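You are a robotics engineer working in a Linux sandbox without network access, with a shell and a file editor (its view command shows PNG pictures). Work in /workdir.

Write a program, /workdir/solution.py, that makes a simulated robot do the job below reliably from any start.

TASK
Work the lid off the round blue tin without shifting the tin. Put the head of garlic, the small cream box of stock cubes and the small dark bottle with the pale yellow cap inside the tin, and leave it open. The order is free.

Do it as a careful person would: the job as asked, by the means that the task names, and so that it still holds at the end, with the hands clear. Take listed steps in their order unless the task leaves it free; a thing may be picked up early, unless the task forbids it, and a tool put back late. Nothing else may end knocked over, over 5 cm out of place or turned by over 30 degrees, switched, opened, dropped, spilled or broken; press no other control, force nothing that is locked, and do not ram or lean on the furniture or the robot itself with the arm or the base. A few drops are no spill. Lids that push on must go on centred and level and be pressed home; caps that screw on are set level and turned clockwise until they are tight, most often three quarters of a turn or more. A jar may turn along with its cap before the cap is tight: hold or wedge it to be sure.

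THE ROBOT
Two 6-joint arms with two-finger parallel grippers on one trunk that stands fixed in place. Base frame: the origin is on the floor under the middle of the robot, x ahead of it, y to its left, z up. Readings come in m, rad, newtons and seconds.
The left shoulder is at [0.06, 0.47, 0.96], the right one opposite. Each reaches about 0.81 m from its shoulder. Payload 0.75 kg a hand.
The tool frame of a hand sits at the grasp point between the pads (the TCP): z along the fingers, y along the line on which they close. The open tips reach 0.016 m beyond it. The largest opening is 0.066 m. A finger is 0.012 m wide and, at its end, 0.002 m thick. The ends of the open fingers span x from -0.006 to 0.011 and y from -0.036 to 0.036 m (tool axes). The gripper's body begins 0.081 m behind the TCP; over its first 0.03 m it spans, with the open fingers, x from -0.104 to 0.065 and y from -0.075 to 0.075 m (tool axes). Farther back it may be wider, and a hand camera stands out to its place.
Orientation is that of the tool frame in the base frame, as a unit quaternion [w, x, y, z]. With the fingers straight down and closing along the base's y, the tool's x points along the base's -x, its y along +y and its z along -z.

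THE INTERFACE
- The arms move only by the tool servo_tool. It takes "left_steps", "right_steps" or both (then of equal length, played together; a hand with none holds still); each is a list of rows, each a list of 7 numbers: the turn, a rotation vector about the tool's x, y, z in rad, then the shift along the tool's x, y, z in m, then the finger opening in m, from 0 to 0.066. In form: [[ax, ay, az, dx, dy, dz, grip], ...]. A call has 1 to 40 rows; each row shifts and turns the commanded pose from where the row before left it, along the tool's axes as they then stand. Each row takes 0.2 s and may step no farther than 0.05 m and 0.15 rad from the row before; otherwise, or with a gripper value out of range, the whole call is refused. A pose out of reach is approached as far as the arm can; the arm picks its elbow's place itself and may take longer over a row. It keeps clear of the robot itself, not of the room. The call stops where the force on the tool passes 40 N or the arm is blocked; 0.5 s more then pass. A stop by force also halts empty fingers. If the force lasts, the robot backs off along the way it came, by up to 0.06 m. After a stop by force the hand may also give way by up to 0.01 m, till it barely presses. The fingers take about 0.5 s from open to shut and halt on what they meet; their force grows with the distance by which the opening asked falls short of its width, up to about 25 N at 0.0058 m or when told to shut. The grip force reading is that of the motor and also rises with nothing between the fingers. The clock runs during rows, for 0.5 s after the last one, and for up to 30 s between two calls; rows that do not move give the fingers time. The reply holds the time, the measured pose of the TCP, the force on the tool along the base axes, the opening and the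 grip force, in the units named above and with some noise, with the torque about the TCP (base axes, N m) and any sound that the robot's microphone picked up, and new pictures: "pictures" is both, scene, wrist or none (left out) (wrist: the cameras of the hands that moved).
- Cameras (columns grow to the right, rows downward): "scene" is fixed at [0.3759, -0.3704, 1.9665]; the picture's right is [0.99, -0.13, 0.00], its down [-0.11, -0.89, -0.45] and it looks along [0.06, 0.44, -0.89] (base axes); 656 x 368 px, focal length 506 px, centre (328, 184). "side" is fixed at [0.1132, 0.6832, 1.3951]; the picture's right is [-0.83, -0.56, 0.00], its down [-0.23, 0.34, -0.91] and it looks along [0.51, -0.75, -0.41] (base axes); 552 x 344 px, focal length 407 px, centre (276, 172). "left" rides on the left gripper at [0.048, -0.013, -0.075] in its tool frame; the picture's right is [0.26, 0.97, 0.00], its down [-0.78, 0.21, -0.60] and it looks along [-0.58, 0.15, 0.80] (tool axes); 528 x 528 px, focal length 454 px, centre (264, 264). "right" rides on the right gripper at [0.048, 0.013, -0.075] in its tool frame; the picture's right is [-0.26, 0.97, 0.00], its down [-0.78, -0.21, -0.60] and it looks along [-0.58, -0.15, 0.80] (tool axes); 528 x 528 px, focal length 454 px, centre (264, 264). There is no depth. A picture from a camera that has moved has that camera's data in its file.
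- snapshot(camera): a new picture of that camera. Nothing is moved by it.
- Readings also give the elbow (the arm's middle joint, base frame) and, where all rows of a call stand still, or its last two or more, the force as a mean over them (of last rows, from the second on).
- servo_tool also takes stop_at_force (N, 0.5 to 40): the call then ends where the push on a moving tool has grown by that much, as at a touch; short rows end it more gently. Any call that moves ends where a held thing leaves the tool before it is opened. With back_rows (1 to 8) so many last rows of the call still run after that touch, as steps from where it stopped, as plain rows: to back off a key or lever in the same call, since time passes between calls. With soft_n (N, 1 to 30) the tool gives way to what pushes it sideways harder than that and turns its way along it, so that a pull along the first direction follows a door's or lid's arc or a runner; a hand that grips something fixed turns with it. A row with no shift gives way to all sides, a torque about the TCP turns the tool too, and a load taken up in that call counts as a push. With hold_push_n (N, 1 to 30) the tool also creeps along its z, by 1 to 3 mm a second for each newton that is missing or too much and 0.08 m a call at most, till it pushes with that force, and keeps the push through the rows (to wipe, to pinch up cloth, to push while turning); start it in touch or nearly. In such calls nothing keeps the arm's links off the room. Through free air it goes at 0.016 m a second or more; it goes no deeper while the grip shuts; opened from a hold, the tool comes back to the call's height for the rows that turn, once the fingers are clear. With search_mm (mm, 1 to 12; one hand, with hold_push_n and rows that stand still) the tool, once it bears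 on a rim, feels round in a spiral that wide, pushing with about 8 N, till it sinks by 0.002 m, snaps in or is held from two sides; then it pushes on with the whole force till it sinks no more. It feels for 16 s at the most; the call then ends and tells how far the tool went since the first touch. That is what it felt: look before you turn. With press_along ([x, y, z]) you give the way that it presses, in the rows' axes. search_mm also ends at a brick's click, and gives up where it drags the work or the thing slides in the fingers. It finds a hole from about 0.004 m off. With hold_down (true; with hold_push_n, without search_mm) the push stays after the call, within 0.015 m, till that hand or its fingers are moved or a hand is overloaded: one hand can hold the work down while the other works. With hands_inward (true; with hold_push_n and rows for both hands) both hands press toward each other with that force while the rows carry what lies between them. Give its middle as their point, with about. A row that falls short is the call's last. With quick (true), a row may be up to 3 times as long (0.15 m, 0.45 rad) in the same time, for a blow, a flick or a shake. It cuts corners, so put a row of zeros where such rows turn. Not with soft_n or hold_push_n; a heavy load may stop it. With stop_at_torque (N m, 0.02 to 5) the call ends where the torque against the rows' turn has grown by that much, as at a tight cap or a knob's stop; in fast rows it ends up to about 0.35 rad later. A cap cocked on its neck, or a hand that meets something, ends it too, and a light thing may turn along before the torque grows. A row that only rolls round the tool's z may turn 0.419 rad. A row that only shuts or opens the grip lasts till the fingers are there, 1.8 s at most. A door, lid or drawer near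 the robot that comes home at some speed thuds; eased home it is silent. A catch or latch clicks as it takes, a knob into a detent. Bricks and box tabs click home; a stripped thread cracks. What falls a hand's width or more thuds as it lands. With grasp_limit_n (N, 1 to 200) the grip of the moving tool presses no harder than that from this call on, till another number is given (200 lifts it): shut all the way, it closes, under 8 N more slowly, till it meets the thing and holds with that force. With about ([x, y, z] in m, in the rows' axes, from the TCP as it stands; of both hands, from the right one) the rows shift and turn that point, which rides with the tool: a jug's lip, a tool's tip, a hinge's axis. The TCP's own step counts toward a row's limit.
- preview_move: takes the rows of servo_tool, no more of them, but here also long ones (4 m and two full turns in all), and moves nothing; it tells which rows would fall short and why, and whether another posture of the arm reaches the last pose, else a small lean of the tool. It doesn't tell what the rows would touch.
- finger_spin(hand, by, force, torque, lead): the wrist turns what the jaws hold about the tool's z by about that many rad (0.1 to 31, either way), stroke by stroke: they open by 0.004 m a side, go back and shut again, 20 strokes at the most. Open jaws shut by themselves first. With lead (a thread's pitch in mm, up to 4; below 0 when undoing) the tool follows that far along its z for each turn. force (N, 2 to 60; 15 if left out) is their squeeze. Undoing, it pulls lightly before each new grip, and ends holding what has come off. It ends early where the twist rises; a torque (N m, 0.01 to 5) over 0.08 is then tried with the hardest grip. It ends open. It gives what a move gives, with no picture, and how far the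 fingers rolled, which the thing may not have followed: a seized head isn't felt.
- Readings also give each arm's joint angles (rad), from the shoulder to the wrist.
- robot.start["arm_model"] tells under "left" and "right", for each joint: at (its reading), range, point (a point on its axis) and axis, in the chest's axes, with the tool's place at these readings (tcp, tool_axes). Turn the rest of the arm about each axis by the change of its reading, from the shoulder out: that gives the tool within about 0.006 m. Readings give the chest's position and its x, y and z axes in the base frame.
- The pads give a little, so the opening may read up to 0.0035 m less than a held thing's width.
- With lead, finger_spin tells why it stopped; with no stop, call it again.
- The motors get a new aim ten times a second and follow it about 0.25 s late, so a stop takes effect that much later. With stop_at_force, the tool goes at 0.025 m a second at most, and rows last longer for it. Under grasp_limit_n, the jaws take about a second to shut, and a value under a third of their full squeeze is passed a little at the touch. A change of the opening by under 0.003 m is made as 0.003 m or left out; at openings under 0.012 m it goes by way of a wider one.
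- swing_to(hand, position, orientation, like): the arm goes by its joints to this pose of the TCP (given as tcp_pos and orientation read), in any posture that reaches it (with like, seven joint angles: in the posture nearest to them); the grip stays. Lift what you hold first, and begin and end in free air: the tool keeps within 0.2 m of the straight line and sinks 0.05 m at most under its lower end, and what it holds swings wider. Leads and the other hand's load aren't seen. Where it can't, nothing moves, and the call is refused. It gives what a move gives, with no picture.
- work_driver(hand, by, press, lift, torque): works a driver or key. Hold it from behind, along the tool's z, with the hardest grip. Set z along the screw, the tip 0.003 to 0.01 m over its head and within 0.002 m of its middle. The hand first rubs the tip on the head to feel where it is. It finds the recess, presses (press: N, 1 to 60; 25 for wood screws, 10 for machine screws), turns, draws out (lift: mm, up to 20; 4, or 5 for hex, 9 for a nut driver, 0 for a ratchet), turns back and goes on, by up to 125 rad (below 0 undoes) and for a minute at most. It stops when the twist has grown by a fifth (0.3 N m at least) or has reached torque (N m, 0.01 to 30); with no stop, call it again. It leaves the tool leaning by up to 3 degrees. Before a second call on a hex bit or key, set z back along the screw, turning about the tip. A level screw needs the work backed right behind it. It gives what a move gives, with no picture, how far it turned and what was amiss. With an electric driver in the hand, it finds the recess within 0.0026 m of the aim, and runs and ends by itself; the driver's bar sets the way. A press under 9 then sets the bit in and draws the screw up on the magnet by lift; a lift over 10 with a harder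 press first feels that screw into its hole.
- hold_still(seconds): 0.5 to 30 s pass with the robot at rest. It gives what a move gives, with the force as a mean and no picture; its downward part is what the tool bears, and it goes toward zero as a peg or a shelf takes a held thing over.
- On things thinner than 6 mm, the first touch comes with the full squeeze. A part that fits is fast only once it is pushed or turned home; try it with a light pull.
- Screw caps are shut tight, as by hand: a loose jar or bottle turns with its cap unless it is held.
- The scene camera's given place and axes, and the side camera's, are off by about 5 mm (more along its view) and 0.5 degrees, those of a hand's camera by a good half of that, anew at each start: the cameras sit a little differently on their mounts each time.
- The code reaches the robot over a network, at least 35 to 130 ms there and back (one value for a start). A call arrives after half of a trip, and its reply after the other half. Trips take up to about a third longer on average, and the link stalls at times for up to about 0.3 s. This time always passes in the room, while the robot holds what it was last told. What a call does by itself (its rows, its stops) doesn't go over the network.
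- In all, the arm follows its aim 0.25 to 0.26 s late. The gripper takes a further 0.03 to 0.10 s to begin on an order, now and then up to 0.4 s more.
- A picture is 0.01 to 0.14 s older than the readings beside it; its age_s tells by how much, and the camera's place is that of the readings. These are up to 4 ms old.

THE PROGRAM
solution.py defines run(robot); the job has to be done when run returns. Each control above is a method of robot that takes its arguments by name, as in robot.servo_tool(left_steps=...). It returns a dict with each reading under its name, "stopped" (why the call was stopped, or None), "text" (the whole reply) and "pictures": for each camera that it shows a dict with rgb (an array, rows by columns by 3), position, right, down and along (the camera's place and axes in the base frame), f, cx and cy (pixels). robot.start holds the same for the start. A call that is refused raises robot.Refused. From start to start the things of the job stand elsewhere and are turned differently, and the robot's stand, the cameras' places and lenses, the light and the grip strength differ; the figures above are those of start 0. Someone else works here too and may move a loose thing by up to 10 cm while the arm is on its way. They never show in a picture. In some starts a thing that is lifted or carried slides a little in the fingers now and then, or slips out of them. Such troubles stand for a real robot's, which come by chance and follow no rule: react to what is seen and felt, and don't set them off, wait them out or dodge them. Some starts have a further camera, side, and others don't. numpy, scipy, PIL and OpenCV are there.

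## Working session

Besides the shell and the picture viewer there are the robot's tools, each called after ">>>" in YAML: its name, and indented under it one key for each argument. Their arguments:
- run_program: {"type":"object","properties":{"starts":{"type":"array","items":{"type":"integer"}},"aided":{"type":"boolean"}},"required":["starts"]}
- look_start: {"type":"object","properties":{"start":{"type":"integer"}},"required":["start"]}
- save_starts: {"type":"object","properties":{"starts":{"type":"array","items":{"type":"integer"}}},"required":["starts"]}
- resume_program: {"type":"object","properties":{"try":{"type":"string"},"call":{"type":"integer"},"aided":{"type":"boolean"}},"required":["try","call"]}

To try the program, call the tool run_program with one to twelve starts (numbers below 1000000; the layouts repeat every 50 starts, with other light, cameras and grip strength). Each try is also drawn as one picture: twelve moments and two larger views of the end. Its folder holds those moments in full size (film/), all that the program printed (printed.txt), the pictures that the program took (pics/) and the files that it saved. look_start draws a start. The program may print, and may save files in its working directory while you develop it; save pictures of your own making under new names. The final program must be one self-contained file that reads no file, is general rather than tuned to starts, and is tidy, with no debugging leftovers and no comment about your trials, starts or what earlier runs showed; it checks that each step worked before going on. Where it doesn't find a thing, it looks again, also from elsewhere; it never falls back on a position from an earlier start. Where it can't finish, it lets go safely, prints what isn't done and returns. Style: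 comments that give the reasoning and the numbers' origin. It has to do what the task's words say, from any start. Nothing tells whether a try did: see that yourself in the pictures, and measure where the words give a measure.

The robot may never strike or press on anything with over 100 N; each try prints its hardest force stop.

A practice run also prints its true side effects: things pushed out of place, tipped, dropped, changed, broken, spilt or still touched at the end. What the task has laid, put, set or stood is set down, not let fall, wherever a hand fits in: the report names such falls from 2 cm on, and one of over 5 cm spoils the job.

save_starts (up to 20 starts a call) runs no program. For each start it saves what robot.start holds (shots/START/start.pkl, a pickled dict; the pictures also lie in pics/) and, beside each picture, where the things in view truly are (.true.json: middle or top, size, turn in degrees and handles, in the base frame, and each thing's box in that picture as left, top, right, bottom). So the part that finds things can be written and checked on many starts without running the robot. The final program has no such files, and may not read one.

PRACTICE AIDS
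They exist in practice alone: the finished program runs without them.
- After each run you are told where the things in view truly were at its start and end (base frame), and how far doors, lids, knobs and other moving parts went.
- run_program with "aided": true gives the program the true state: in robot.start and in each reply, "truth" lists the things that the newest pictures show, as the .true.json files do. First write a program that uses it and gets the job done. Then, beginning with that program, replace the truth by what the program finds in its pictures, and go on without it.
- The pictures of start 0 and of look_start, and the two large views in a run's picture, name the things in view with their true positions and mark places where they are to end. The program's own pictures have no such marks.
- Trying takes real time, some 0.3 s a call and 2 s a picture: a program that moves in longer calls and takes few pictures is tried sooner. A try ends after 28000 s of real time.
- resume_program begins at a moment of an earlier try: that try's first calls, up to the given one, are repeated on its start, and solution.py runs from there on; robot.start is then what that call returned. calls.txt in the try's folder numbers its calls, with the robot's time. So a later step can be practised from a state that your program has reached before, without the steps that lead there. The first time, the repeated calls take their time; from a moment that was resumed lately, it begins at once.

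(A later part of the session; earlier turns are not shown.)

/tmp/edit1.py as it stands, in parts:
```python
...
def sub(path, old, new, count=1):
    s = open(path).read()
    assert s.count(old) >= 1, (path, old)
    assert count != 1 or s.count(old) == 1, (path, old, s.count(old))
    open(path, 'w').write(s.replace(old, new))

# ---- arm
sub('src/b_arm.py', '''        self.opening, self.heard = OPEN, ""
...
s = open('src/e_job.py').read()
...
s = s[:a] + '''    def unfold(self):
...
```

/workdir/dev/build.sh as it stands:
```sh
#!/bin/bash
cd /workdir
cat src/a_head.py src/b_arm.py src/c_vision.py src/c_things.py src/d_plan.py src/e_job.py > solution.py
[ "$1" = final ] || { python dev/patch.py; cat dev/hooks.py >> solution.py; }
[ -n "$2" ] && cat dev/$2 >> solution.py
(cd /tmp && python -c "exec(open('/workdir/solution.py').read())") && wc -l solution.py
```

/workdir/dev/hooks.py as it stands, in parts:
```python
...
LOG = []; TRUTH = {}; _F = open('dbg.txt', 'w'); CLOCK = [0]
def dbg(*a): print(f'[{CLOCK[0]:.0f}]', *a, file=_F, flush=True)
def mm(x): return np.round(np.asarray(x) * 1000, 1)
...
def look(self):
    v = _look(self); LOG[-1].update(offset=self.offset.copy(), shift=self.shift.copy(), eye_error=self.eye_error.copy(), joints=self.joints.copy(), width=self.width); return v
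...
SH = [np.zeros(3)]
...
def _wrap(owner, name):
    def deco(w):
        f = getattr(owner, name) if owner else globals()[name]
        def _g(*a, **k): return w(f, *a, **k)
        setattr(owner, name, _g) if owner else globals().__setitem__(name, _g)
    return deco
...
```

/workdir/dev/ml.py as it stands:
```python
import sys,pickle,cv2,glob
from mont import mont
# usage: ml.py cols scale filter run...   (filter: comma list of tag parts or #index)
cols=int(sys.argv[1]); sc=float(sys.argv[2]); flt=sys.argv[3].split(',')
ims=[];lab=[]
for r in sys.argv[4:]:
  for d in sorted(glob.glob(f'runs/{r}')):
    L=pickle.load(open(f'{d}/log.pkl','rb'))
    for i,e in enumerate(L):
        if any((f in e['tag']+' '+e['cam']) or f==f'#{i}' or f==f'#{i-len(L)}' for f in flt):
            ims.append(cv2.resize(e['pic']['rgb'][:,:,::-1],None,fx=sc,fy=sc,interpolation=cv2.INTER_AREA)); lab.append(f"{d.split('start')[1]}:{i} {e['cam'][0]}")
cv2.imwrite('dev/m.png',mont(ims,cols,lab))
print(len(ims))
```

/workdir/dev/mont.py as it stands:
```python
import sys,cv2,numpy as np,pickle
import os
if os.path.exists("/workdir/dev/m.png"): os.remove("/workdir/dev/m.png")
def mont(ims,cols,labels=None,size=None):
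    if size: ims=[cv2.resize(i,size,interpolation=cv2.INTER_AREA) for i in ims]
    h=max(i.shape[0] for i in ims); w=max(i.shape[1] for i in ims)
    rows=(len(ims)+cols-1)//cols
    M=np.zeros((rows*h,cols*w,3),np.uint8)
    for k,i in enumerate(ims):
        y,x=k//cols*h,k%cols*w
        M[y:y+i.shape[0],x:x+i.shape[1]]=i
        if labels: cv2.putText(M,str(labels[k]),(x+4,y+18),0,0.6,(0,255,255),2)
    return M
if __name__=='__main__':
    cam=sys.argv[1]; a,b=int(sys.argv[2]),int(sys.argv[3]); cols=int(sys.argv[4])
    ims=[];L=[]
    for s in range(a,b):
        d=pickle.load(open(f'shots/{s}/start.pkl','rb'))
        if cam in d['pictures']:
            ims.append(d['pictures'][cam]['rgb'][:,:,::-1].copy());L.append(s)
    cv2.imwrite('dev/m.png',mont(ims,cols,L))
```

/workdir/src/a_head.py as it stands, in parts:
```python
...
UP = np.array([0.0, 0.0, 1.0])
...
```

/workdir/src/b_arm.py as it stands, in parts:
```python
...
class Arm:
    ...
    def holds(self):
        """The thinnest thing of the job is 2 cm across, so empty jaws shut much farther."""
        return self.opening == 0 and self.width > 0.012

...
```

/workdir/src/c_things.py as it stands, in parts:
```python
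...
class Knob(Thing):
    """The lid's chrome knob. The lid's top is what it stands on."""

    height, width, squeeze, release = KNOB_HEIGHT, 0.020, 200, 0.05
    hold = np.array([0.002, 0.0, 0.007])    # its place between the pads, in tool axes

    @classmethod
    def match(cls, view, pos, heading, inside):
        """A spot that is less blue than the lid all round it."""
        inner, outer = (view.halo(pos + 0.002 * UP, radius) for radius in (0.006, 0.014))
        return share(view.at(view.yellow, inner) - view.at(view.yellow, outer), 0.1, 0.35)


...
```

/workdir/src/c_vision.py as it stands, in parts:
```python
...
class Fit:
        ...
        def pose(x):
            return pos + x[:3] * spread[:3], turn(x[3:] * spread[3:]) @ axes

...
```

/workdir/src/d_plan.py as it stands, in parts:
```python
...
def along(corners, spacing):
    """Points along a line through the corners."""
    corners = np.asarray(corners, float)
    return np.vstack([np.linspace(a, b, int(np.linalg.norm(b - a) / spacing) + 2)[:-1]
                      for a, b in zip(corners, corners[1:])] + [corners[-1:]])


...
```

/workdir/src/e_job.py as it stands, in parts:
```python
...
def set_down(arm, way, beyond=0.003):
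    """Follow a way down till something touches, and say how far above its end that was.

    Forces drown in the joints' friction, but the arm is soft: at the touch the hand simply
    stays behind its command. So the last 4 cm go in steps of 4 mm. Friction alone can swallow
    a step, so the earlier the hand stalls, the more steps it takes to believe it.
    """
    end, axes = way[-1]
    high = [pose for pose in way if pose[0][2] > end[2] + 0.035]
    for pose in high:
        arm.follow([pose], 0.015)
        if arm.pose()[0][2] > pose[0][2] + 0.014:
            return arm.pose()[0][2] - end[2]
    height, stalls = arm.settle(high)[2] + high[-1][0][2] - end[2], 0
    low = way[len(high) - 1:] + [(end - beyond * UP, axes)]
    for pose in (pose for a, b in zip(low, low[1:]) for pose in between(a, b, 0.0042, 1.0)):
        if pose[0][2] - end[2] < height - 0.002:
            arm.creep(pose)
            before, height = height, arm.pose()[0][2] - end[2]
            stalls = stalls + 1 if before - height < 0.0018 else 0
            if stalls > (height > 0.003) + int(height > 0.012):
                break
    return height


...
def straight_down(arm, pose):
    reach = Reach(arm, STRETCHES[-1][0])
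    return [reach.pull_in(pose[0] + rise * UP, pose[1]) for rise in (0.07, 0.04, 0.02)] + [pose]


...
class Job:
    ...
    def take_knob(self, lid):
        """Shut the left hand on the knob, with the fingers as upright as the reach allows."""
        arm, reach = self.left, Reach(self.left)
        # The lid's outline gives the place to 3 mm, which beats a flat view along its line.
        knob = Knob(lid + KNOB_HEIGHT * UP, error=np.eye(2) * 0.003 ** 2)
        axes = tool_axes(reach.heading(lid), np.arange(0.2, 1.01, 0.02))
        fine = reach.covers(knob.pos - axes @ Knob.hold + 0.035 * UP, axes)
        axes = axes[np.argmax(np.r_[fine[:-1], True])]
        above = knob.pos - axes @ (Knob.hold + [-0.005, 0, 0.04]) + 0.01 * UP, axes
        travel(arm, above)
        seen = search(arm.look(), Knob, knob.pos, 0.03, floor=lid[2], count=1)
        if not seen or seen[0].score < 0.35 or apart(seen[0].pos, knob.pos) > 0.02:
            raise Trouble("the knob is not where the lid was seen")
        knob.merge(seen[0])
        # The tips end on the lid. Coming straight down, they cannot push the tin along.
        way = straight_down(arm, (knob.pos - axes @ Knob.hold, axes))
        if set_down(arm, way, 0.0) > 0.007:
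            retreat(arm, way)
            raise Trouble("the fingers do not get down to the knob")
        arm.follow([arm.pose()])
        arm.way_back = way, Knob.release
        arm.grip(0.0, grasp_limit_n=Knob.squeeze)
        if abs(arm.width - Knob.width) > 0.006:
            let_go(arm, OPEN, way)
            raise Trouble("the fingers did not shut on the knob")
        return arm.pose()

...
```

>>> resume_program:
  try: "024_start253"
  call: 39
  aided: true

```text
start 253: the program ran to its end; ended at 58 s after 3 calls; force stops 0; side effects: biscuit tin/cap is still touched; picture: runs/025_start253/film.png
truly, at the start (base frame, m): biscuit tin middle [0.49, -0.07, 0.952], turned -90.0 degrees; bottle of vanilla essence middle [0.659, 0.102, 0.965], turned 124.0 degrees; head of garlic middle [0.371, -0.268, 0.933], turned -132.0 degrees; box of stock cubes middle [0.587, 0.183, 0.935], turned 137.0 degrees; lid middle [0.49, -0.07, 0.998], turned -90.0 degrees
truly, at the end (base frame, m): biscuit tin middle [0.492, -0.069, 0.952], turned -90.0 degrees; bottle of vanilla essence middle [0.659, 0.102, 0.965], turned 124.0 degrees; head of garlic middle [0.371, -0.268, 0.933], turned -132.0 degrees; box of stock cubes middle [0.587, 0.183, 0.935], turned 137.0 degrees; lid middle [0.492, -0.069, 0.998], turned -90.0 degrees; jar of honey middle [0.73, -0.11, 0.962], turned -75.0 degrees; cumin jar middle [0.73, -0.03, 0.955], turned -75.0 degrees; jar of instant coffee middle [0.81, -0.05, 0.972], turned -75.0 degrees; bottle of soy sauce middle [0.81, -0.16, 1.027], turned -75.0 degrees; rice cooker lever middle [0.533, -0.462, 0.974], slid to -0.0 (shut 0.0, open 0.016); bottle of chilli sauce middle [0.84, 0.01, 0.985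], turned -75.0 degrees; jar of annatto paste middle [0.825, 0.08, 0.952], turned -75.0 degrees; tin of peas middle [0.82, 0.155, 0.952], turned -75.0 degrees; rice cooker middle [0.684, -0.441, 1.005], turned -82.0 degrees; rice cooker pot middle [0.69, -0.44, 1.033], turned -90.0 degrees; rice cooker lid middle [0.69, -0.44, 1.135], turned -90.0 degrees
truly, parts that move: rice cooker lever slides from 0 (shut) to 16 (open) mm: -0 at the start, -0 to -0 on the way, -0 at the end; third counter drawer slides from 0 (shut) to 370 (open) mm: 0 at the start, 0 to 0 on the way, 0 at the end; second counter drawer slides from 0 (shut) to 370 (open) mm: 0 at the start, 0 to 0 on the way, 0 at the end
left [('biscuit tin', [0.492, -0.069, 0.952], 0, [0.91, 0.995]), ('lid', [0.491, -0.068, 0.997], 0, [0.98, 1.014])]
side [('biscuit tin', [0.492, -0.069, 0.952], 0, [0.91, 0.995]), ('lid', [0.491, -0.068, 0.997], 0, [0.981, 1.014])]
scene [('biscuit tin', [0.492, -0.069, 0.952], 0, [0.91, 0.995]), ('lid', [0.492, -0.069, 0.998], 0, [0.98, 1.015])]
{'left_tcp_pos': [0.4897, -0.0672, 1.0161], 'left_orientation': [0.383, 0.378, 0.822, -0.188], 'left_ft_force': [-3.6, 4.2, -0.7], 'left_mean force': [0.36, -0.49, -0.14], 'left_wrist_torque': [-0.36, -0.2, 0.0], 'left_width': 0.0201, 'left_grasp_force': 32.7, 'left_joint angles': [0.899, 0.677, 0.0, 0.939, -0.019, 0.646, 0.047], 'left_elbow': [0.2057, 0.287, 1.1571], "left joints allow a turn about the tool's z of": [2.967, -2.967]}
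```

>>> resume_program:
  try: "024_start253"
  call: 41
  aided: true

```text
start 253: the program ran to its end; ended at 62 s after 3 calls; force stops 0; side effects: biscuit tin/cap is still touched; picture: runs/026_start253/film.png
truly, at the start (base frame, m): biscuit tin middle [0.49, -0.07, 0.952], turned -90.0 degrees; bottle of vanilla essence middle [0.659, 0.102, 0.965], turned 124.0 degrees; head of garlic middle [0.371, -0.268, 0.933], turned -132.0 degrees; box of stock cubes middle [0.587, 0.183, 0.935], turned 137.0 degrees; lid middle [0.49, -0.07, 0.998], turned -90.0 degrees
truly, at the end (base frame, m): biscuit tin middle [0.492, -0.068, 0.952], turned -90.0 degrees; bottle of vanilla essence middle [0.659, 0.102, 0.965], turned 124.0 degrees; head of garlic middle [0.371, -0.268, 0.933], turned -132.0 degrees; box of stock cubes middle [0.587, 0.183, 0.935], turned 137.0 degrees; lid middle [0.49, -0.064, 1.07], turned -90.0 degrees; jar of honey middle [0.73, -0.11, 0.962], turned -75.0 degrees; cumin jar middle [0.73, -0.03, 0.955], turned -75.0 degrees; rice cooker lever middle [0.533, -0.462, 0.974], slid to -0.0 (shut 0.0, open 0.016); jar of instant coffee middle [0.81, -0.05, 0.972], turned -75.0 degrees; bottle of soy sauce middle [0.81, -0.16, 1.027], turned -75.0 degrees; bottle of chilli sauce middle [0.84, 0.01, 0.985], turned -75.0 degrees; jar of annatto paste middle [0.825, 0.08, 0.952], turned -75.0 degrees; tin of peas middle [0.82, 0.155, 0.952], turned -75.0 degrees; rice cooker lid middle [0.69, -0.44, 1.135], turned -90.0 degrees; rice cooker pot middle [0.69, -0.44, 1.033], turned -90.0 degrees; rice cooker middle [0.684, -0.441, 1.005], turned -82.0 degrees
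truly, parts that move: rice cooker lever slides from 0 (shut) to 16 (open) mm: -0 at the start, -0 to -0 on the way, -0 at the end
left [('biscuit tin', [0.492, -0.068, 0.952], 0, [0.91, 0.995]), ('lid', [0.49, -0.064, 1.07], 0, [1.052, 1.088])]
side [('biscuit tin', [0.492, -0.068, 0.952], 0, [0.91, 0.995]), ('lid', [0.49, -0.064, 1.07], 0, [1.052, 1.088])]
scene [('biscuit tin', [0.492, -0.068, 0.952], 0, [0.91, 0.995]), ('lid', [0.49, -0.064, 1.07], 0, [1.052, 1.088])]
{'left_tcp_pos': [0.4887, -0.0637, 1.0888], 'left_orientation': [0.381, 0.377, 0.824, -0.184], 'left_ft_force': [-20.8, 25.1, -13.7], 'left_wrist_torque': [-0.21, -0.28, 0.08], 'left_width': 0.0201, 'left_grasp_force': 32.9, 'left_joint angles': [0.899, 0.698, 0.0, 0.653, -0.019, 0.916, 0.045], 'left_elbow': [0.209, 0.283, 1.1509], "left joints allow a turn about the tool's z of": [2.967, -2.967]}
```

>>> resume_program:
  try: "024_start253"
  call: 37
  aided: true

```text
start 253: the program ran to its end; ended at 55 s after 3 calls; force stops 0; side effects: none; picture: runs/027_start253/film.png
truly, at the start (base frame, m): biscuit tin middle [0.49, -0.07, 0.952], turned -90.0 degrees; bottle of vanilla essence middle [0.659, 0.102, 0.965], turned 124.0 degrees; head of garlic middle [0.371, -0.268, 0.933], turned -132.0 degrees; box of stock cubes middle [0.587, 0.183, 0.935], turned 137.0 degrees; lid middle [0.49, -0.07, 0.998], turned -90.0 degrees
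truly, at the end (base frame, m): biscuit tin middle [0.49, -0.07, 0.952], turned -90.0 degrees; bottle of vanilla essence middle [0.659, 0.102, 0.965], turned 124.0 degrees; head of garlic middle [0.371, -0.268, 0.933], turned -132.0 degrees; box of stock cubes middle [0.587, 0.183, 0.935], turned 137.0 degrees; lid middle [0.49, -0.07, 0.998], turned -90.0 degrees; jar of honey middle [0.73, -0.11, 0.962], turned -75.0 degrees; cumin jar middle [0.73, -0.03, 0.955], turned -75.0 degrees; jar of instant coffee middle [0.81, -0.05, 0.972], turned -75.0 degrees; bottle of soy sauce middle [0.81, -0.16, 1.027], turned -75.0 degrees; rice cooker lever middle [0.533, -0.462, 0.974], slid to -0.0 (shut 0.0, open 0.016); bottle of chilli sauce middle [0.84, 0.01, 0.985], turned -75.0 degrees; jar of annatto paste middle [0.825, 0.08, 0.952], turned -75.0 degrees; tin of peas middle [0.82, 0.155, 0.952], turned -75.0 degrees; rice cooker middle [0.684, -0.441, 1.005], turned -82.0 degrees; rice cooker pot middle [0.69, -0.44, 1.033], turned -90.0 degrees; rice cooker lid middle [0.69, -0.44, 1.135], turned -90.0 degrees
truly, parts that move: rice cooker lever slides from 0 (shut) to 16 (open) mm: -0 at the start, -0 to -0 on the way, -0 at the end; third counter drawer slides from 0 (shut) to 370 (open) mm: 0 at the start, 0 to 0 on the way, 0 at the end; second counter drawer slides from 0 (shut) to 370 (open) mm: 0 at the start, 0 to 0 on the way, 0 at the end
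left [('biscuit tin', [0.49, -0.07, 0.952], 0, [0.91, 0.995]), ('lid', [0.49, -0.07, 0.998], 0, [0.981, 1.015])]
side [('biscuit tin', [0.49, -0.07, 0.952], 0, [0.91, 0.995]), ('lid', [0.49, -0.07, 0.998], 0, [0.981, 1.015])]
scene [('biscuit tin', [0.49, -0.07, 0.952], 0, [0.91, 0.995]), ('lid', [0.49, -0.07, 0.998], 0, [0.981, 1.015])]
{'left_tcp_pos': [0.4892, -0.0683, 1.017], 'left_orientation': [0.385, 0.379, 0.82, -0.187], 'left_ft_force': [10.4, -14.1, 3.8], 'left_mean force': [11.14, -14.56, 5.13], 'left_wrist_torque': [0.34, 0.2, 0.02], 'left_width': 0.0661, 'left_grasp_force': 0.1, 'left_joint angles': [0.901, 0.677, 0.0, 0.937, -0.017, 0.644, 0.044], 'left_elbow': [0.2057, 0.286, 1.1571], "left joints allow a turn about the tool's z of": [2.967, -2.967]}
```

```bash
cd /workdir && python dev/ml.py 3 1.0 'left' 027_start253 025_start253 026_start253
```

```text
Traceback (most recent call last):
  File "/workdir/dev/ml.py", line 8, in <module>
    L=pickle.load(open(f'{d}/log.pkl','rb'))
                  ~~~~^^^^^^^^^^^^^^^^^^^^^
FileNotFoundError: [Errno 2] No such file or directory: 'runs/027_start253/log.pkl'
```

View /workdir/dev/m.png

```text
The path /workdir/dev/m.png does not exist. Please provide a valid path.
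```

```bash
cd /workdir && ls runs/027_start253/pics; python - <<'EOF'
import cv2,glob,numpy as np
ims=[cv2.imread(sorted(glob.glob(f'runs/{r}_start253/pics/*left.png'))[-1]) for r in ('027','025','026')]
cv2.imwrite('dev/m.png',np.hstack(ims))
EOF
```

```text
047_left.json
047_left.png
048_side.json
048_side.png
049_scene.json
049_scene.png
```

View /workdir/dev/m.png

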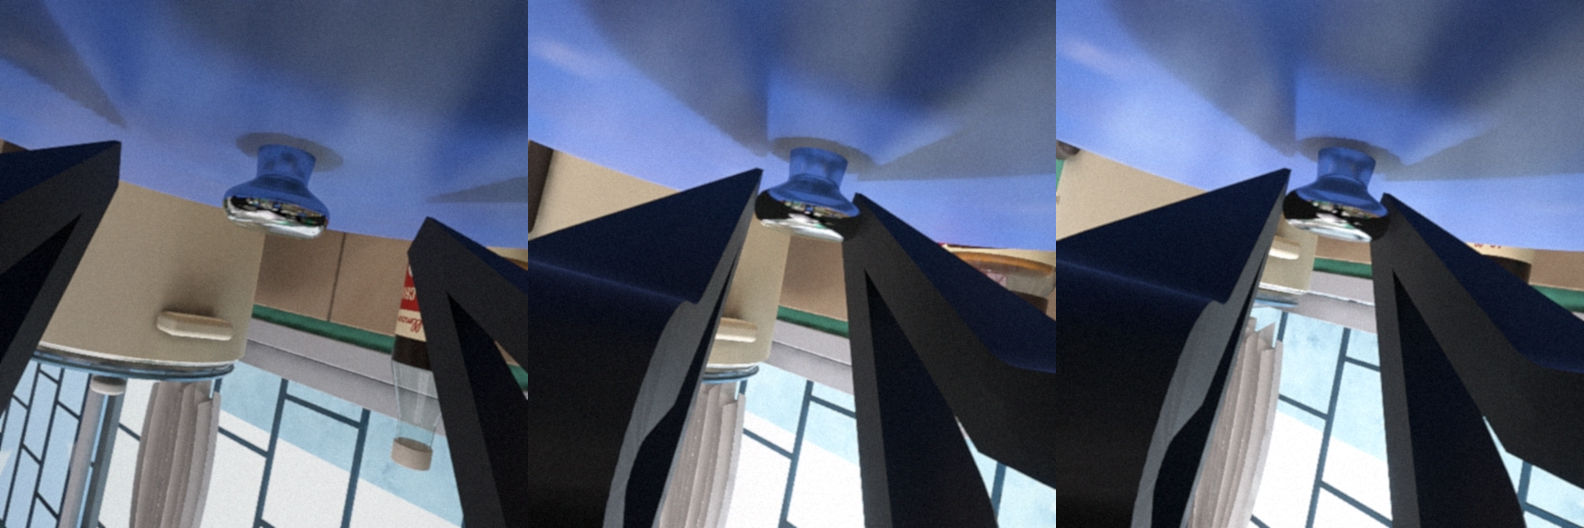

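```bash
cd /workdir && awk '/SPOT/{f=1} f{print} /grip l 0.0 /{if(f) exit}' runs/024_start259/dbg.txt | grep -v "  see" | cut -c1-150
```

```text
[31] SPOT [ 60. 540. -85.]
[35]   go l [ 407.3  -46.5 1052.7] tilt 43 err [ 3.8 -0.5  7.5] [-0.  -1.2  0.4] trim [0. 0. 0.] w 0.0661
[36]   go l [ 425.1  -71.4 1086.5] tilt 41 err [ 3.3 -0.7 -7.2] [ 1.4 -0.4  0.5] trim [0. 0. 0.] w 0.0661
[38]   go l [ 425.1  -71.4 1056.5] tilt 42 err [ 3.6  1.1 -7.2] [ 1.4 -0.7  0.3] trim [0. 0. 0.] w 0.0661
[40]   go l [ 425.1  -71.4 1056.5] tilt 43 err [ 0.1 -0.1  0.7] [-0.2  0.2  0.1] trim [ 3.6  1.1 -7.2] w 0.0661
[41]   cr l [ 425.1  -71.4 1052.5] err [ 0.4  0.  -0. ]
[42]   cr l [ 425.1  -71.4 1048.5] err [ 0.9 -0.1  0.5]
[43]   cr l [ 425.1  -71.4 1044.5] err [0.8 0.5 0.6]
[44]   cr l [ 425.1  -71.4 1040.5] err [ 0.4  1.1 -0.4]
[44]   cr l [ 425.1  -71.4 1036.5] err [0.2 1.  0.6]
[46]   cr l [ 425.1  -71.4 1032.5] err [0.3 0.8 3.2]
[46]   cr l [ 425.1  -71.4 1028.5] err [1.4 1.6 0.6]
[47]   cr l [ 425.1  -71.4 1024.5] err [0.9 2.3 0.8]
[48]   cr l [ 425.1  -71.4 1020.5] err [1.  2.1 1.7]
[49]   cr l [ 425.1  -71.4 1016.5] err [1.3 1.6 6.2]
[50]   cr l [ 425.1  -71.4 1016.5] err [1.3 1.7 7.5]
[50] DOWN 7.5 (0.0,)  w 0.0661
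[52]   go l [ 425.1  -71.4 1086.5] tilt 42 err [ 1.6 -1.1  1.4] [ 0.  -0.  -0.4] trim [ 3.6  1.1 -7.2] w 0.0661
[52] PRINT Trouble with the lid: the fingers do not get down to the knob.
[56]   go l [ 270.  520. 1170.] tilt 8 err [-5.2 -4.9  6.4] [-1.3  0.4 -0. ] trim [ 3.6  1.1 -7.2] w 0.0661
[60]   go l [ 329.7   36.1 1147.1] tilt 23 err [ 0.3 -2.   4.3] [-0.1  0.4  0.2] trim [ 3.6  1.1 -7.2] w 0.0661
[64]   go l [ 270.  520. 1170.] tilt 8 err [-4.7 -2.1 11.5] [-1.2  0.1 -0.4] trim [ 3.6  1.1 -7.2] w 0.0661
[68]   go l [ 288.7  384.2 1201.6] tilt 5 err [-2.9 -1.1  8.7] [-0.4  0.6  0.1] trim [ 3.6  1.1 -7.2] w 0.0661
[68] SPOT [ 60. 540. -85.]
[71]   go l [ 406.7  -46.6 1052.7] tilt 43 err [-0.9  0.4 10.8] [-0.7 -0.4 -0. ] trim [ 3.6  1.1 -7.2] w 0.0661
[73]   go l [ 424.8  -71.3 1086.5] tilt 42 err [-1.5 -2.7 -0.1] [ 0.1  0.1 -0.4] trim [ 3.6  1.1 -7.2] w 0.0661
[74]   go l [ 424.8  -71.3 1056.5] tilt 43 err [ 1.   1.2 -0.5] [-0.2 -0.   0.1] trim [ 3.6  1.1 -7.2] w 0.0661
[75]   cr l [ 424.8  -71.3 1052.5] err [0.9 1.4 0.1]
[76]   cr l [ 424.8  -71.3 1048.5] err [ 0.7  1.7 -0. ]
[77]   cr l [ 424.8  -71.3 1044.5] err [0.7 1.7 0.7]
[78]   cr l [ 424.8  -71.3 1040.5] err [1.1 1.  2.5]
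[79]   cr l [ 424.8  -71.3 1036.5] err [1.6 1.3 5.8]
[80]   cr l [ 424.8  -71.3 1032.5] err [1.5 1.5 4. ]
[81]   cr l [ 424.8  -71.3 1028.5] err [1.4 1.6 1.9]
[82]   cr l [ 424.8  -71.3 1024.5] err [1.6 1.3 4.2]
[83]   cr l [ 424.8  -71.3 1020.5] err [1.8 1.1 4.5]
[84]   cr l [ 424.8  -71.3 1016.5] err [2.2 1.2 4.7]
[85]   cr l [ 424.8  -71.3 1016.5] err [2.4 1.5 6. ]
[85] DOWN 6.0 (0.0,)  w 0.0661
[86]   go l [ 427.2  -69.8 1022.5] tilt 43 err [ 0.8  0.7 -1. ] [-0.1  0.2  0.2] trim [ 3.6  1.1 -7.2] w 0.0661
[87] HEARD ['heard: pop']
[87]   grip l 0.0 0.0202
```

```bash
cd /workdir && awk '/TOPPLE/{f=1} f{print}' runs/024_start258/dbg.txt | grep -v "  see.*\[\]" | cut -c1-170 | head -120
```

```text
[204] TOPPLE 1.0
[206]   go l [ 697.8  138.3 1015.2] tilt 63 err [ 1.3 -0.6 -1.8] [ 0.2 -0.   0.1] trim [-0.1  2.  -2.4] w 0.0211
[207]   grip l 0.066 0.0658
[210]   go l [ 655.1  140.9 1116.4] tilt 58 err [ 0.5 -1.2  1.2] [ 0.3 -0.4  0.2] trim [-0.1  2.  -2.4] w 0.0657
[210] PRINT Trouble with the small bottle: dev: toppled.
[213]   go l [ 270.  520. 1170.] tilt 9 err [-1.1 -0.1  2.3] [-0.6 -0.6  0.1] trim [-0.1  2.  -2.4] w 0.0657
[213]   tin 27 1.0 [-1.4 -1.5  0. ] blue 0.0
[213]   see 27 Bottle 0.5 [(0.37, [-6.0, -31.5]), (0.35, [-170.1, -160.8])]
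[213]   see 27 LyingBottle 0.5 [(0.85, [-0.2, 4.7]), (0.19, [-241.4, -56.9]), (0.19, [19.7, 61.7])]
[222]   go l [ 507.8  334.4 1190. ] tilt 25 err [ 1.3 -0.8 -0.1] [-0.  -0.3  0.3] trim [-0.1  2.  -2.4] w 0.0657
[222]   see 28 Bottle 0.12 [(0.27, [8.6, -85.9]), (0.2, [-35.2, 80.1])]
[222]   see 28 LyingBottle 0.12 [(0.55, [1.2, 0.3]), (0.23, [-60.9, -58.2]), (0.2, [-42.8, 57.3])]
[224]   go l [ 574.4  177.4 1060. ] tilt 27 err [ 3.2 -2.2 -2.2] [ 0.2 -0.3 -0. ] trim [-0.1  2.  -2.4] w 0.0657
[224]   see 29 Bottle 0.12 [(0.6, [59.0, -16.6]), (0.42, [48.6, 68.0]), (0.4, [44.7, -49.6])]
[224]   see 29 LyingBottle 0.12 [(0.85, [-1.1, 2.8]), (0.35, [-60.1, -64.7]), (0.34, [42.2, 34.5])]
[224] PICK small bottle left cost 20.6 gap 1.7 open 50.0 err [-0.2  2.3 -0. ]
[231]   go l [675.8 209.1 980.5] tilt 55 err [ 2.1  3.7 -1.4] [ 0.2 -0.4  0.5] trim [-0.1  2.  -2.4] w 0.0657
[231]   see 30 LyingBottle 0.02 [(0.23, [-8.0, 9.3])]
[231] PRINT Trouble with the small bottle: the small bottle is no longer where it was seen.
[238]   go l [ 270.  520. 1170.] tilt 8 err [-3.9 -3.   1.9] [-0.8  0.  -0.3] trim [ 1.9  5.7 -3.8] w 0.0657
[238]   tin 31 1.0 [-1.4 -1.5  0. ] blue 0.0
[238]   see 31 Bottle 0.5 [(0.37, [-6.0, -31.5]), (0.35, [-170.1, -160.9])]
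[238]   see 31 LyingBottle 0.5 [(0.85, [-0.2, 4.7]), (0.2, [-241.4, -56.8]), (0.19, [19.7, 61.7])]
[247]   go l [ 507.8  334.4 1190. ] tilt 25 err [-1.7 -4.7  1.4] [-0.4  0.2 -0.2] trim [ 1.9  5.7 -3.8] w 0.0657
[247]   see 32 Bottle 0.12 [(0.23, [8.6, -86.4]), (0.21, [-35.2, 80.0])]
[247]   see 32 LyingBottle 0.12 [(0.64, [1.1, 0.5]), (0.32, [-61.6, -58.7]), (0.19, [15.2, 74.2])]
[250]   go l [ 574.4  177.6 1060. ] tilt 26 err [ 0.2 -2.6 -1.9] [ 0.   0.2 -0.3] trim [ 1.9  5.7 -3.8] w 0.0657
[250]   see 33 Bottle 0.12 [(0.59, [58.6, -18.0]), (0.49, [44.7, -51.7]), (0.48, [47.5, 66.9])]
[250]   see 33 LyingBottle 0.12 [(0.85, [-1.1, 2.3]), (0.33, [42.3, 34.5]), (0.32, [-61.6, -63.5])]
[250] PICK small bottle left cost 20.6 gap 1.7 open 50.0 err [-0.1  1.9 -0. ]
[257]   go l [675.4 208.5 980.5] tilt 55 err [ 0.6 -0.8 -1.6] [-0.1  0.2  0. ] trim [ 1.9  5.7 -3.8] w 0.0657
[257]   see 34 LyingBottle 0.02 [(0.32, [-7.1, 5.8])]
[258]   grip l 0.05 0.0496
[260]   go l [694.5 150.8 940.9] tilt 54 err [ 2.3 -1.3  4. ] [ 0.4 -0.3  0.1] trim [ 2.6  4.9 -5.4] w 0.0496
[262]   go l [694.5 150.8 940.9] tilt 55 err [ 0.2 -0.   0.2] [-0.2 -0.1 -0.1] trim [ 4.8  3.6 -1.4] w 0.0496
[264]   grip l 0.0 0.0349
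[264] GOT small bottle err [-6.   3.9 -0. ] w 0.0349
[267]   go l [ 669.2  159.2 1052.9] tilt 54 err [-2.8 -2.3 -2.1] [ 0.   0.2 -0.6] trim [ 4.8  3.6 -1.4] w 0.0342
[270]   go l [ 533.3   13.8 1071.6] tilt 42 err [-2.4 -2.2 -6.9] [ 0.1  0.1 -0.6] trim [ 4.8  3.6 -1.4] w 0.034
[271]   go l [ 533.3   13.8 1071.6] tilt 42 err [-1.5 -0.6  1.2] [ 0.2 -0.  -0.3] trim [ 2.5  1.4 -8.3] w 0.034
[272]   go l [ 533.3   13.8 1048.6] tilt 40 err [-0.1 -0.1 -0.3] [0.1 0.1 0.1] trim [ 2.5  1.4 -8.3] w 0.034
[274]   go l [ 533.3   13.8 1023.6] tilt 37 err [-0.6 -0.1  1.5] [0. 0. 0.] trim [ 2.5  1.4 -8.3] w 0.034
[275]   go l [ 533.3   13.8 1003.6] tilt 35 err [0.8 0.1 2.4] [-0.4  0.2  0.2] trim [ 2.5  1.4 -8.3] w 0.034
[276]   cr l [533.3  13.8 999.6] err [1.7 0.2 5.5]
[277]   cr l [533.3  13.8 995.5] err [1.4 1.  8.7]
[278]   cr l [533.3  13.8 991.5] err [ 2.6  1.8 12.9]
[278] DOWN 40.9 (0.0,) ('foot', np.float64(49.0), 'tilt', 90) w 0.034
[280]   go l [ 533.3   13.8 1071.6] tilt 42 err [-0.7 -0.4  0.4] [ 0.2  0.3 -0.1] trim [ 2.5  1.4 -8.3] w 0.034
[280] PRINT Trouble with the small bottle: the way down into the tin is blocked for the small bottle.
[281]   go l [ 532.6   13.4 1052.9] tilt 41 err [-0.9  0.7 -3.9] [0.2 0.4 0.1] trim [ 2.5  1.4 -8.3] w 0.034
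[285]   go l [ 669.2  159.2 1052.9] tilt 55 err [0.3 3.  2.4] [-0.3  0.5  0.3] trim [ 2.5  1.4 -8.3] w 0.034
[286]   go l [ 676.5  156.8 1030.9] tilt 54 err [ 0.6  2.5 -0.2] [-0.2  0.9  0.5] trim [ 2.5  1.4 -8.3] w 0.034
[287]   go l [ 685.1  153.9 1000.9] tilt 54 err [-1.   0.7 -0.7] [-0.3  0.9  0.2] trim [ 2.5  1.4 -8.3] w 0.034
[288]   cr l [685.9 153.6 997.1] err [-1.3  1.1 -2.3]
[289]   cr l [687.7 153.1 989.6] err [-1.2  0.7  1.7]
[290]   cr l [688.5 152.8 985.9] err [-1.4  1.  -1.3]
[291]   cr l [689.4 152.5 982.1] err [-1.8  1.1  1.7]
[292]   cr l [690.3 152.2 978.4] err [-2.2  1.2 -2.5]
[293]   cr l [692.  151.6 970.9] err [-2.   1.2 -0.6]
[294]   cr l [692.3 151.5 967.2] err [-0.4  0.2  2.1]
[295]   cr l [692.7 151.4 963.4] err [-0.3  1.6  2.4]
[296]   cr l [693.  151.3 959.7] err [-0.1  1.6  0.7]
[297]   cr l [693.4 151.2 956. ] err [-0.4  1.7 -1.1]
[298]   cr l [693.7 151.1 952.2] err [-0.3  1.1  1.9]
[299]   cr l [694.  151.  948.5] err [-0.  1.  2.]
[301]   cr l [694.4 150.9 944.8] err [ 0.3  1.3 -0.3]
[302]   cr l [694.7 150.8 941.1] err [0.4 1.8 1.6]
[303]   cr l [694.7 150.8 938.1] err [1.1 1.1 4.7]
[303] DOWN 1.7 () ('foot', np.float64(-12.0), 'tilt', 90) w 0.034
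[304]   go l [695.8 151.9 942.7] tilt 56 err [ 0.4  0.4 -0.1] [-0.6  0.3  0.3] trim [ 2.5  1.4 -8.3] w 0.034
[305]   grip l 0.05 0.0501
[308]   go l [ 669.2  159.2 1052.9] tilt 55 err [-0.1  0.7  6.8] [ 0.1 -0.2  0.4] trim [ 2.5  1.4 -8.3] w 0.0501
[314]   go l [ 270.  520. 1170.] tilt 8 err [-2.9 -0.4  5.7] [-1.1  0.1  0.1] trim [ 2.5  1.4 -8.3] w 0.0501
[315]   grip l 0.066 0.066
[315]   tin 37 1.0 [-1.3 -1.6  0. ] blue 0.0
[315]   see 37 Bottle 0.5 [(0.36, [-173.8, -161.6]), (0.3, [-14.1, -29.2])]
[315]   see 37 LyingBottle 0.5 [(0.85, [-0.7, 3.6]), (0.2, [-245.1, -57.8]), (0.17, [-220.1, -39.1])]
[324]   go l [ 510.9  334.  1190. ] tilt 25 err [-2.6 -0.2  5.5] [-0.7  0.5 -0.1] trim [ 2.5  1.4 -8.3] w 0.066
[324]   see 38 Bottle 0.12 [(0.22, [7.2, -88.9]), (0.21, [-35.6, 79.6])]
[324]   see 38 LyingBottle 0.12 [(0.48, [1.2, -0.9]), (0.29, [-60.3, -62.0]), (0.24, [15.3, 73.7])]
[326]   go l [ 578.3  176.9 1060. ] tilt 26 err [-0.5 -0.1  2.6] [-0.4  0.3 -0.1] trim [ 2.5  1.4 -8.3] w 0.066
[326]   see 39 Bottle 0.12 [(0.58, [58.2, -19.2]), (0.45, [46.9, 67.2]), (0.38, [42.3, -51.8])]
[326]   see 39 LyingBottle 0.12 [(0.85, [-0.1, 3.0]), (0.34, [-53.9, -74.9]), (0.33, [21.9, -80.3])]
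[326] PICK small bottle left cost 20.6 gap 1.7 open 50.0 err [-0.2  2.4  0. ]
[333]   go l [675.9 208.7 980.5] tilt 55 err [-1.4  4.1  5.7] [-0.3  0.3  0.1] trim [ 2.5  1.4 -8.3] w 0.066
[333]   see 40 LyingBottle 0.02 [(0.33, [-6.6, 5.2])]
[334]   grip l 0.05 0.0499
[337]   go l [698.  151.9 940.9] tilt 55 err [ 2.3 -0.6  1.5] [ 0.1 -0.5  0.4] trim [ 1.1  5.5 -2.6] w 0.0499
[338]   grip l 0.0 0.0351
[338] GOT small bottle err [-6.7  5.2  0. ] w 0.0351
[340]   go l [ 674.5  159.8 1052.9] tilt 54 err [ 1.1 -1.2 -3.5] [0.5 0.  0.2] trim [ 1.1  5.5 -2.6] w 0.0351
[344]   go l [ 512.9   19.7 1072.5] tilt 34 err [ 1.2 -4.3 -4.2] [ 0.4 -0.4 -0. ] trim [ 1.1  5.5 -2.6] w 0.0351
[345]   go l [ 512.9   19.7 1072.5] tilt 33 err [-1.  -0.4 -3.5] [0.1 0.5 0. ] trim [ 2.2  1.2 -6.8] w 0.0351
[346]   go l [ 512.9   19.7 1049.5] tilt 30 err [ 1.2  0.9 -0.6] [0.  0.1 0.1] trim [ 2.2  1.2 -6.8] w 0.0351
[347]   go l [ 512.9   19.7 1024.5] tilt 27 err [0.2 1.1 1.2] [-0.1 -0.1 -0.2] trim [ 2.2  1.2 -6.8] w 0.0351
[349]   go l [ 512.9   19.7 1004.5] tilt 25 err [-0.   1.3 -2.1] [ 0.1  0.2 -0.1] trim [ 2.2  1.2 -6.8] w 0.0351
[350]   cr l [512.9  19.7 996.5] err [1.  0.8 4.9]
[351]   cr l [512.9  19.7 992.5] err [ 1.   0.9 10.1]
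[352]   cr l [512.9  19.7 988.5] err [ 1.2  0.7 12.7]
[352] DOWN 36.7 (0.0,) ('foot', np.float64(48.0), 'tilt', 90) w 0.0349
[354]   go l [ 512.9   19.7 1072.5] tilt 34 err [-0.4  0.5 -3.2] [ 0.2  0.2 -0.1] trim [ 2.2  1.2 -6.8] w 0.0351
[354] PRINT Trouble with the small bottle: the way down into the tin is blocked for the small bottle.
[355]   go l [ 512.5   20.2 1052.9] tilt 33 err [-1.7  0.7 -4.5] [ 0.1  0.4 -0. ] trim [ 2.2  1.2 -6.8] w 0.0351
[359]   go l [ 674.5  159.8 1052.9] tilt 55 err [0.3 1.5 2.2] [-0.3  0.2  0.3] trim [ 2.2  1.2 -6.8] w 0.0351
[360]   go l [ 681.8  157.4 1030.9] tilt 55 err [-0.7  3.1  2.1] [-0.3  0.5  0.4] trim [ 2.2  1.2 -6.8] w 0.0351
[361]   go l [ 690.3  154.5 1000.9] tilt 55 err [0.1 1.3 2.5] [-0.3  0.2  0.1] trim [ 2.2  1.2 -6.8] w 0.0351
[362]   cr l [691.2 154.2 997.1] err [0.5 0.9 2.8]
[363]   cr l [692.1 153.9 993.4] err [0.2 0.8 1.1]
[364]   cr l [692.9 153.6 989.6] err [-0.7  0.7  1.5]
[365]   cr l [693.8 153.3 985.9] err [-0.7  0.5  1.4]
[366]   cr l [694.7 153.  982.1] err [-0.7  0.4  1.2]
[367]   cr l [695.5 152.7 978.4] err [-0.9  0.4  0.9]
[368]   cr l [696.4 152.5 974.6] err [-1.2  0.4  1.7]
[369]   cr l [697.3 152.2 970.9] err [-0.1  0.6  4.7]
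[370]   cr l [697.7 152.  966.8] err [-2.4  1.4 -2.8]
[371]   cr l [698.6 151.8 958.7] err [-1.7  2.  -0.5]
[372]   cr l [699.  151.7 954.6] err [-0.2  3.6 -0.7]
[373]   cr l [699.4 151.6 950.5] err [-1.   2.4 -1.2]
[374]   cr l [699.9 151.5 946.5] err [-1.   2.1  0.6]
[375]   cr l [700.3 151.4 942.4] err [-0.7  2.2  1.3]
```

```bash
cd /workdir && for s in 251 256 259 262; do echo == $s; awk '/TOPPLE/{f=1} f{print}' runs/024_start$s/dbg.txt | grep -E "PICK|GOT|DOWN|PRINT|PUT|INSIDE|LyingBottle 0.02" | cut -c1-170; done; python dev/ml.py 4 0.6 'set_down,put_in' 024_start258 024_start259 024_start262
```

```text
== 251
[229] PRINT Trouble with the small bottle: dev: toppled.
[245] PICK small bottle left cost 6.3 gap 4.6 open 66.0 err [-0.1  3.1 -0. ]
[253]   see 34 LyingBottle 0.02 []
[253] PRINT Trouble with the small bottle: the small bottle is no longer where it was seen.
[269] PICK small bottle left cost 6.7 gap 6.8 open 66.0 err [-0.1  3.  -0. ]
[276]   see 38 LyingBottle 0.02 [(0.04, [17.0, 6.6])]
[281] GOT small bottle err [-0.1  3.  -0. ] w 0.0354
[301] DOWN 1.2 (0.0,) ('foot', np.float64(-6.0), 'tilt', 55) w 0.0354
[306] PUT small bottle [ 28.6  16.5 -62. ]
[310] INSIDE small bottle 0.85 true-planned [ 6.4 -7.5  0. ] tilt 90
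[314] PRINT Done.
== 256
[241] PRINT Trouble with the small bottle: dev: toppled.
[257] PICK small bottle left cost 12.2 gap 1.1 open 56.0 err [0.1 0.6 0. ]
[265]   see 34 LyingBottle 0.02 [(0.09, [12.3, 9.9])]
[265] PRINT Trouble with the small bottle: the small bottle is no longer where it was seen.
[284] PICK small bottle left cost 12.2 gap 1.1 open 56.0 err [ 0.1  0.4 -0. ]
[292]   see 38 LyingBottle 0.02 [(0.09, [12.9, 9.0])]
[301] GOT small bottle err [-2.9  2.4 -0. ] w 0.0355
[318] DOWN -6.4 (0.0,) ('foot', np.float64(-12.0), 'tilt', 107) w 0.0355
[323] PUT small bottle [ 33.   0. -62.]
[327] INSIDE small bottle 0.74 true-planned [ 3. -3.  0.] tilt 90
[330] PRINT Done.
== 259
[238] PRINT Trouble with the small bottle: dev: toppled.
[254] PICK small bottle left cost 12.1 gap 1.2 open 56.0 err [ 4.4 -2.   0. ]
[261]   see 35 LyingBottle 0.02 [(0.06, [14.0, -22.0])]
[261] PRINT Trouble with the small bottle: the small bottle is no longer where it was seen.
[278] PICK small bottle left cost 12.1 gap 1.2 open 56.0 err [ 4.6 -2.   0. ]
[285]   see 39 LyingBottle 0.02 [(0.08, [0.6, -18.9])]
[290] GOT small bottle err [0.6 2.  0. ] w 0.0356
[306] DOWN 41.4 (0.0,) ('foot', np.float64(41.0), 'tilt', 90) w 0.0353
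[308] PRINT Trouble with the small bottle: the way down into the tin is blocked for the small bottle.
[333] DOWN 6.1 () ('foot', np.float64(-8.0), 'tilt', 90) w 0.0353
[355] PICK small bottle left cost 12.2 gap 1.1 open 56.0 err [ 3.9 -2.1  0. ]
[362]   see 45 LyingBottle 0.02 [(0.16, [5.9, 1.6])]
[368] GOT small bottle err [ 1.9 -1.1  0. ] w 0.0356
[384] DOWN 35.3 (0.0,) ('foot', np.float64(36.0), 'tilt', 99) w 0.0356
[386] PRINT Trouble with the small bottle: the way down into the tin is blocked for the small bottle.
[408] DOWN 0.3 () ('foot', np.float64(-8.0), 'tilt', 90) w 0.0356
[430] PICK small bottle left cost 13.2 gap 0.9 open 56.0 err [ 4.  -1.3  0. ]
[437]   see 51 LyingBottle 0.02 [(0.06, [12.9, -21.6])]
[447] GOT small bottle err [1.  1.7 0. ] w 0.0356
[462] DOWN 36.9 (0.0,) ('foot', np.float64(34.0), 'tilt', 101) w 0.0356
[465] PRINT Trouble with the small bottle: the way down into the tin is blocked for the small bottle.
[488] DOWN 3.1 () ('foot', np.float64(-8.0), 'tilt', 82) w 0.0356
[511] PICK small bottle left cost 11.0 gap 1.6 open 56.0 err [ 4.3 -1.8  0. ]
[518]   see 57 LyingBottle 0.02 [(0.41, [9.1, 0.4])]
[526] GOT small bottle err [1.5 2.1 0. ] w 0.0356
[543] DOWN 5.3 (0.0,) ('foot', np.float64(-12.0), 'tilt', 111) w 0.0356
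[548] PUT small bottle [ 42.5  11.4 -62. ]
[551] INSIDE small bottle 0.66 true-planned [-0.9 -2.2  0. ] tilt 90
[555] PRINT Done.
== 262
[242] PRINT Trouble with the small bottle: dev: toppled.
[258] PICK small bottle left cost 4.4 gap 6.7 open 66.0 err [ 1.9 -0.3 -0. ]
[267]   see 34 LyingBottle 0.02 [(0.27, [2.6, -7.5])]
[267] PRINT Trouble with the small bottle: the small bottle is no longer where it was seen.
[286] PICK small bottle left cost 4.4 gap 6.7 open 66.0 err [ 1.7 -0.   0. ]
[294]   see 38 LyingBottle 0.02 [(0.17, [2.9, -8.0])]
[299] GOT small bottle err [ 0.7 -0.   0. ] w 0.0357
[324] DOWN 18.3 (0.0,) ('foot', np.float64(11.0), 'tilt', 55) w 0.0357
[329] PUT small bottle [ 11.   0. -62.]
[339] INSIDE small bottle 0.75 true-planned [ 18. -21.  23.] tilt 63
[343] PRINT Done.
13
```

View /workdir/dev/m.png

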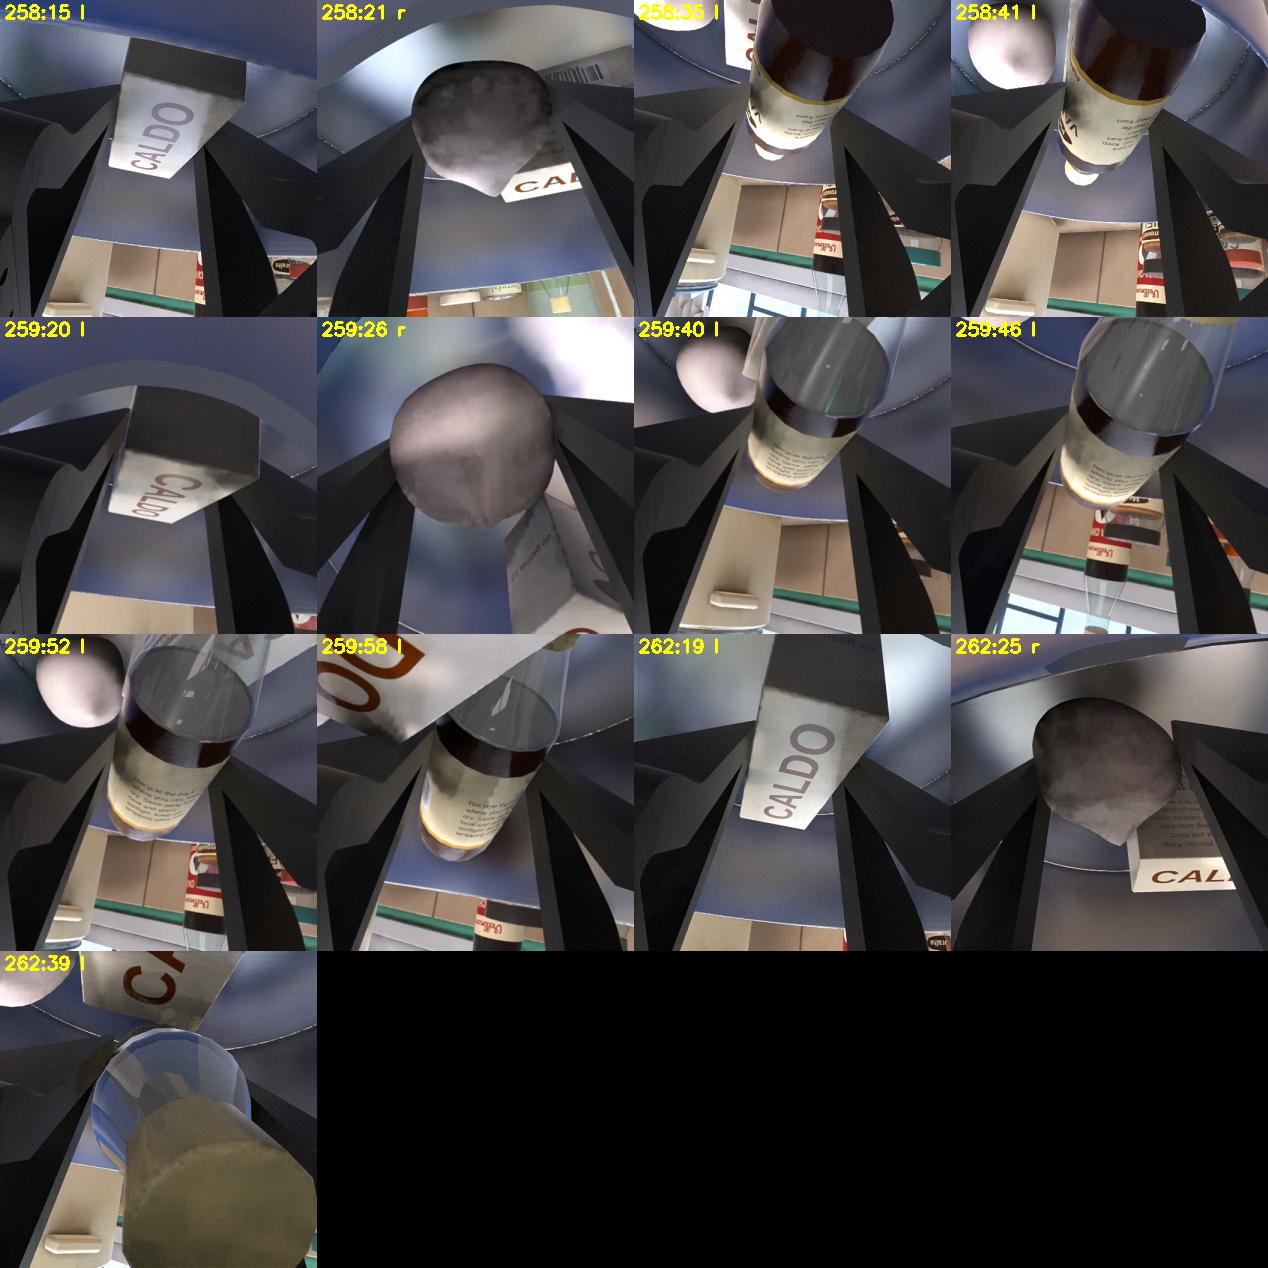

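```bash
cd /workdir && mkdir -p dev/old/src_024 && cp src/* dev/old/src_024/ && cat > /tmp/e10.py <<'EOF'
exec(open('/tmp/edit1.py').read().split('# ---- arm')[0])
sub('src/e_job.py', '''    """Follow a way down till something touches, and say how far above its end that was.

    Forces drown in the joints' friction, but the arm is soft: at the touch the hand simply
    stays behind its command. So the last 4 cm go in steps of 4 mm. Friction alone can swallow
    a step, so the earlier the hand stalls, the more steps it takes to believe it.
    """''', '''    """Follow a way down till something touches or the hand is about so far beyond its end, and
    say how far above the end it has stopped.

    Forces drown in the joints' friction, but the arm is soft: at the touch the hand simply
    stays behind its command. So the last 4 cm go in steps of 4 mm. Friction alone can swallow
    up to 8 mm, so the earlier the hand stalls, the more steps it takes to believe it.
    """''')
sub('src/e_job.py', '''[(end - beyond * UP, axes)]''', '''[(end - (beyond + 0.008) * UP, axes)]''')
sub('src/e_job.py', '''            if stalls > (height > 0.003) + int(height > 0.012):''',
 '''            if height < 0.002 - beyond or stalls > (height > 0.003) + int(height > 0.012):''')
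sub('src/e_job.py', '''        # The tips end on the lid. Coming straight down, they cannot push the tin along.
        way = straight_down(arm, (knob.pos - axes @ Knob.hold, axes))
        if set_down(arm, way, 0.0) > 0.007:''', '''        # The knob is low, so the tips go right down to the lid for a safe hold. Coming straight
        # down, they cannot push the tin along.
        way = straight_down(arm, (knob.pos - axes @ Knob.hold, axes))
        if set_down(arm, way) > 0.004:''')
sub('src/c_things.py', "hold = np.array([0.002, 0.0, 0.007]) ", "hold = np.array([0.002, 0.0, 0.004]) ")
sub('src/e_job.py', "(Knob.hold + [-0.005, 0, 0.04])", "(Knob.hold + [-0.005, 0, 0.043])")
EOF
python /tmp/e10.py
cat > dev/lidonly.py <<'EOF'


# ---- dev: only the lid, with pictures of the knob in the fingers
def _snap(s, tag):
    s.left.look(); LOG[-1]['tag'] = 'knob ' + tag
    T = LOG[-1]['T']; p, R = s.left.pose()
    if 'lid' in T: dbg('KNOB', tag, 'lid-tcp', mm(np.array(T['lid']['centre']) + SH[0] - p), 'tilt', T['lid']['tilt'], 'w', s.left.width, 'tin', T.get('biscuit tin', {}).get('centre'))
@_wrap(Job, 'take_knob')
def _w(f, s, lid):
    r = f(s, lid); _snap(s, 'grip'); JOB[:] = [s]; return r
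JOB = []
@_wrap(None, 'set_down')
def _w(f, arm, way, *a):
    if JOB and arm.holds(): _snap(JOB[0], 'carried')
    return f(arm, way, *a)
@_wrap(Job, 'next_step')
def _w(f, s):
    return (None, None) if s.lid is not None else f(s)
EOF
dev/build.sh hooks lidonly.py
```

```text
1754 solution.py
```

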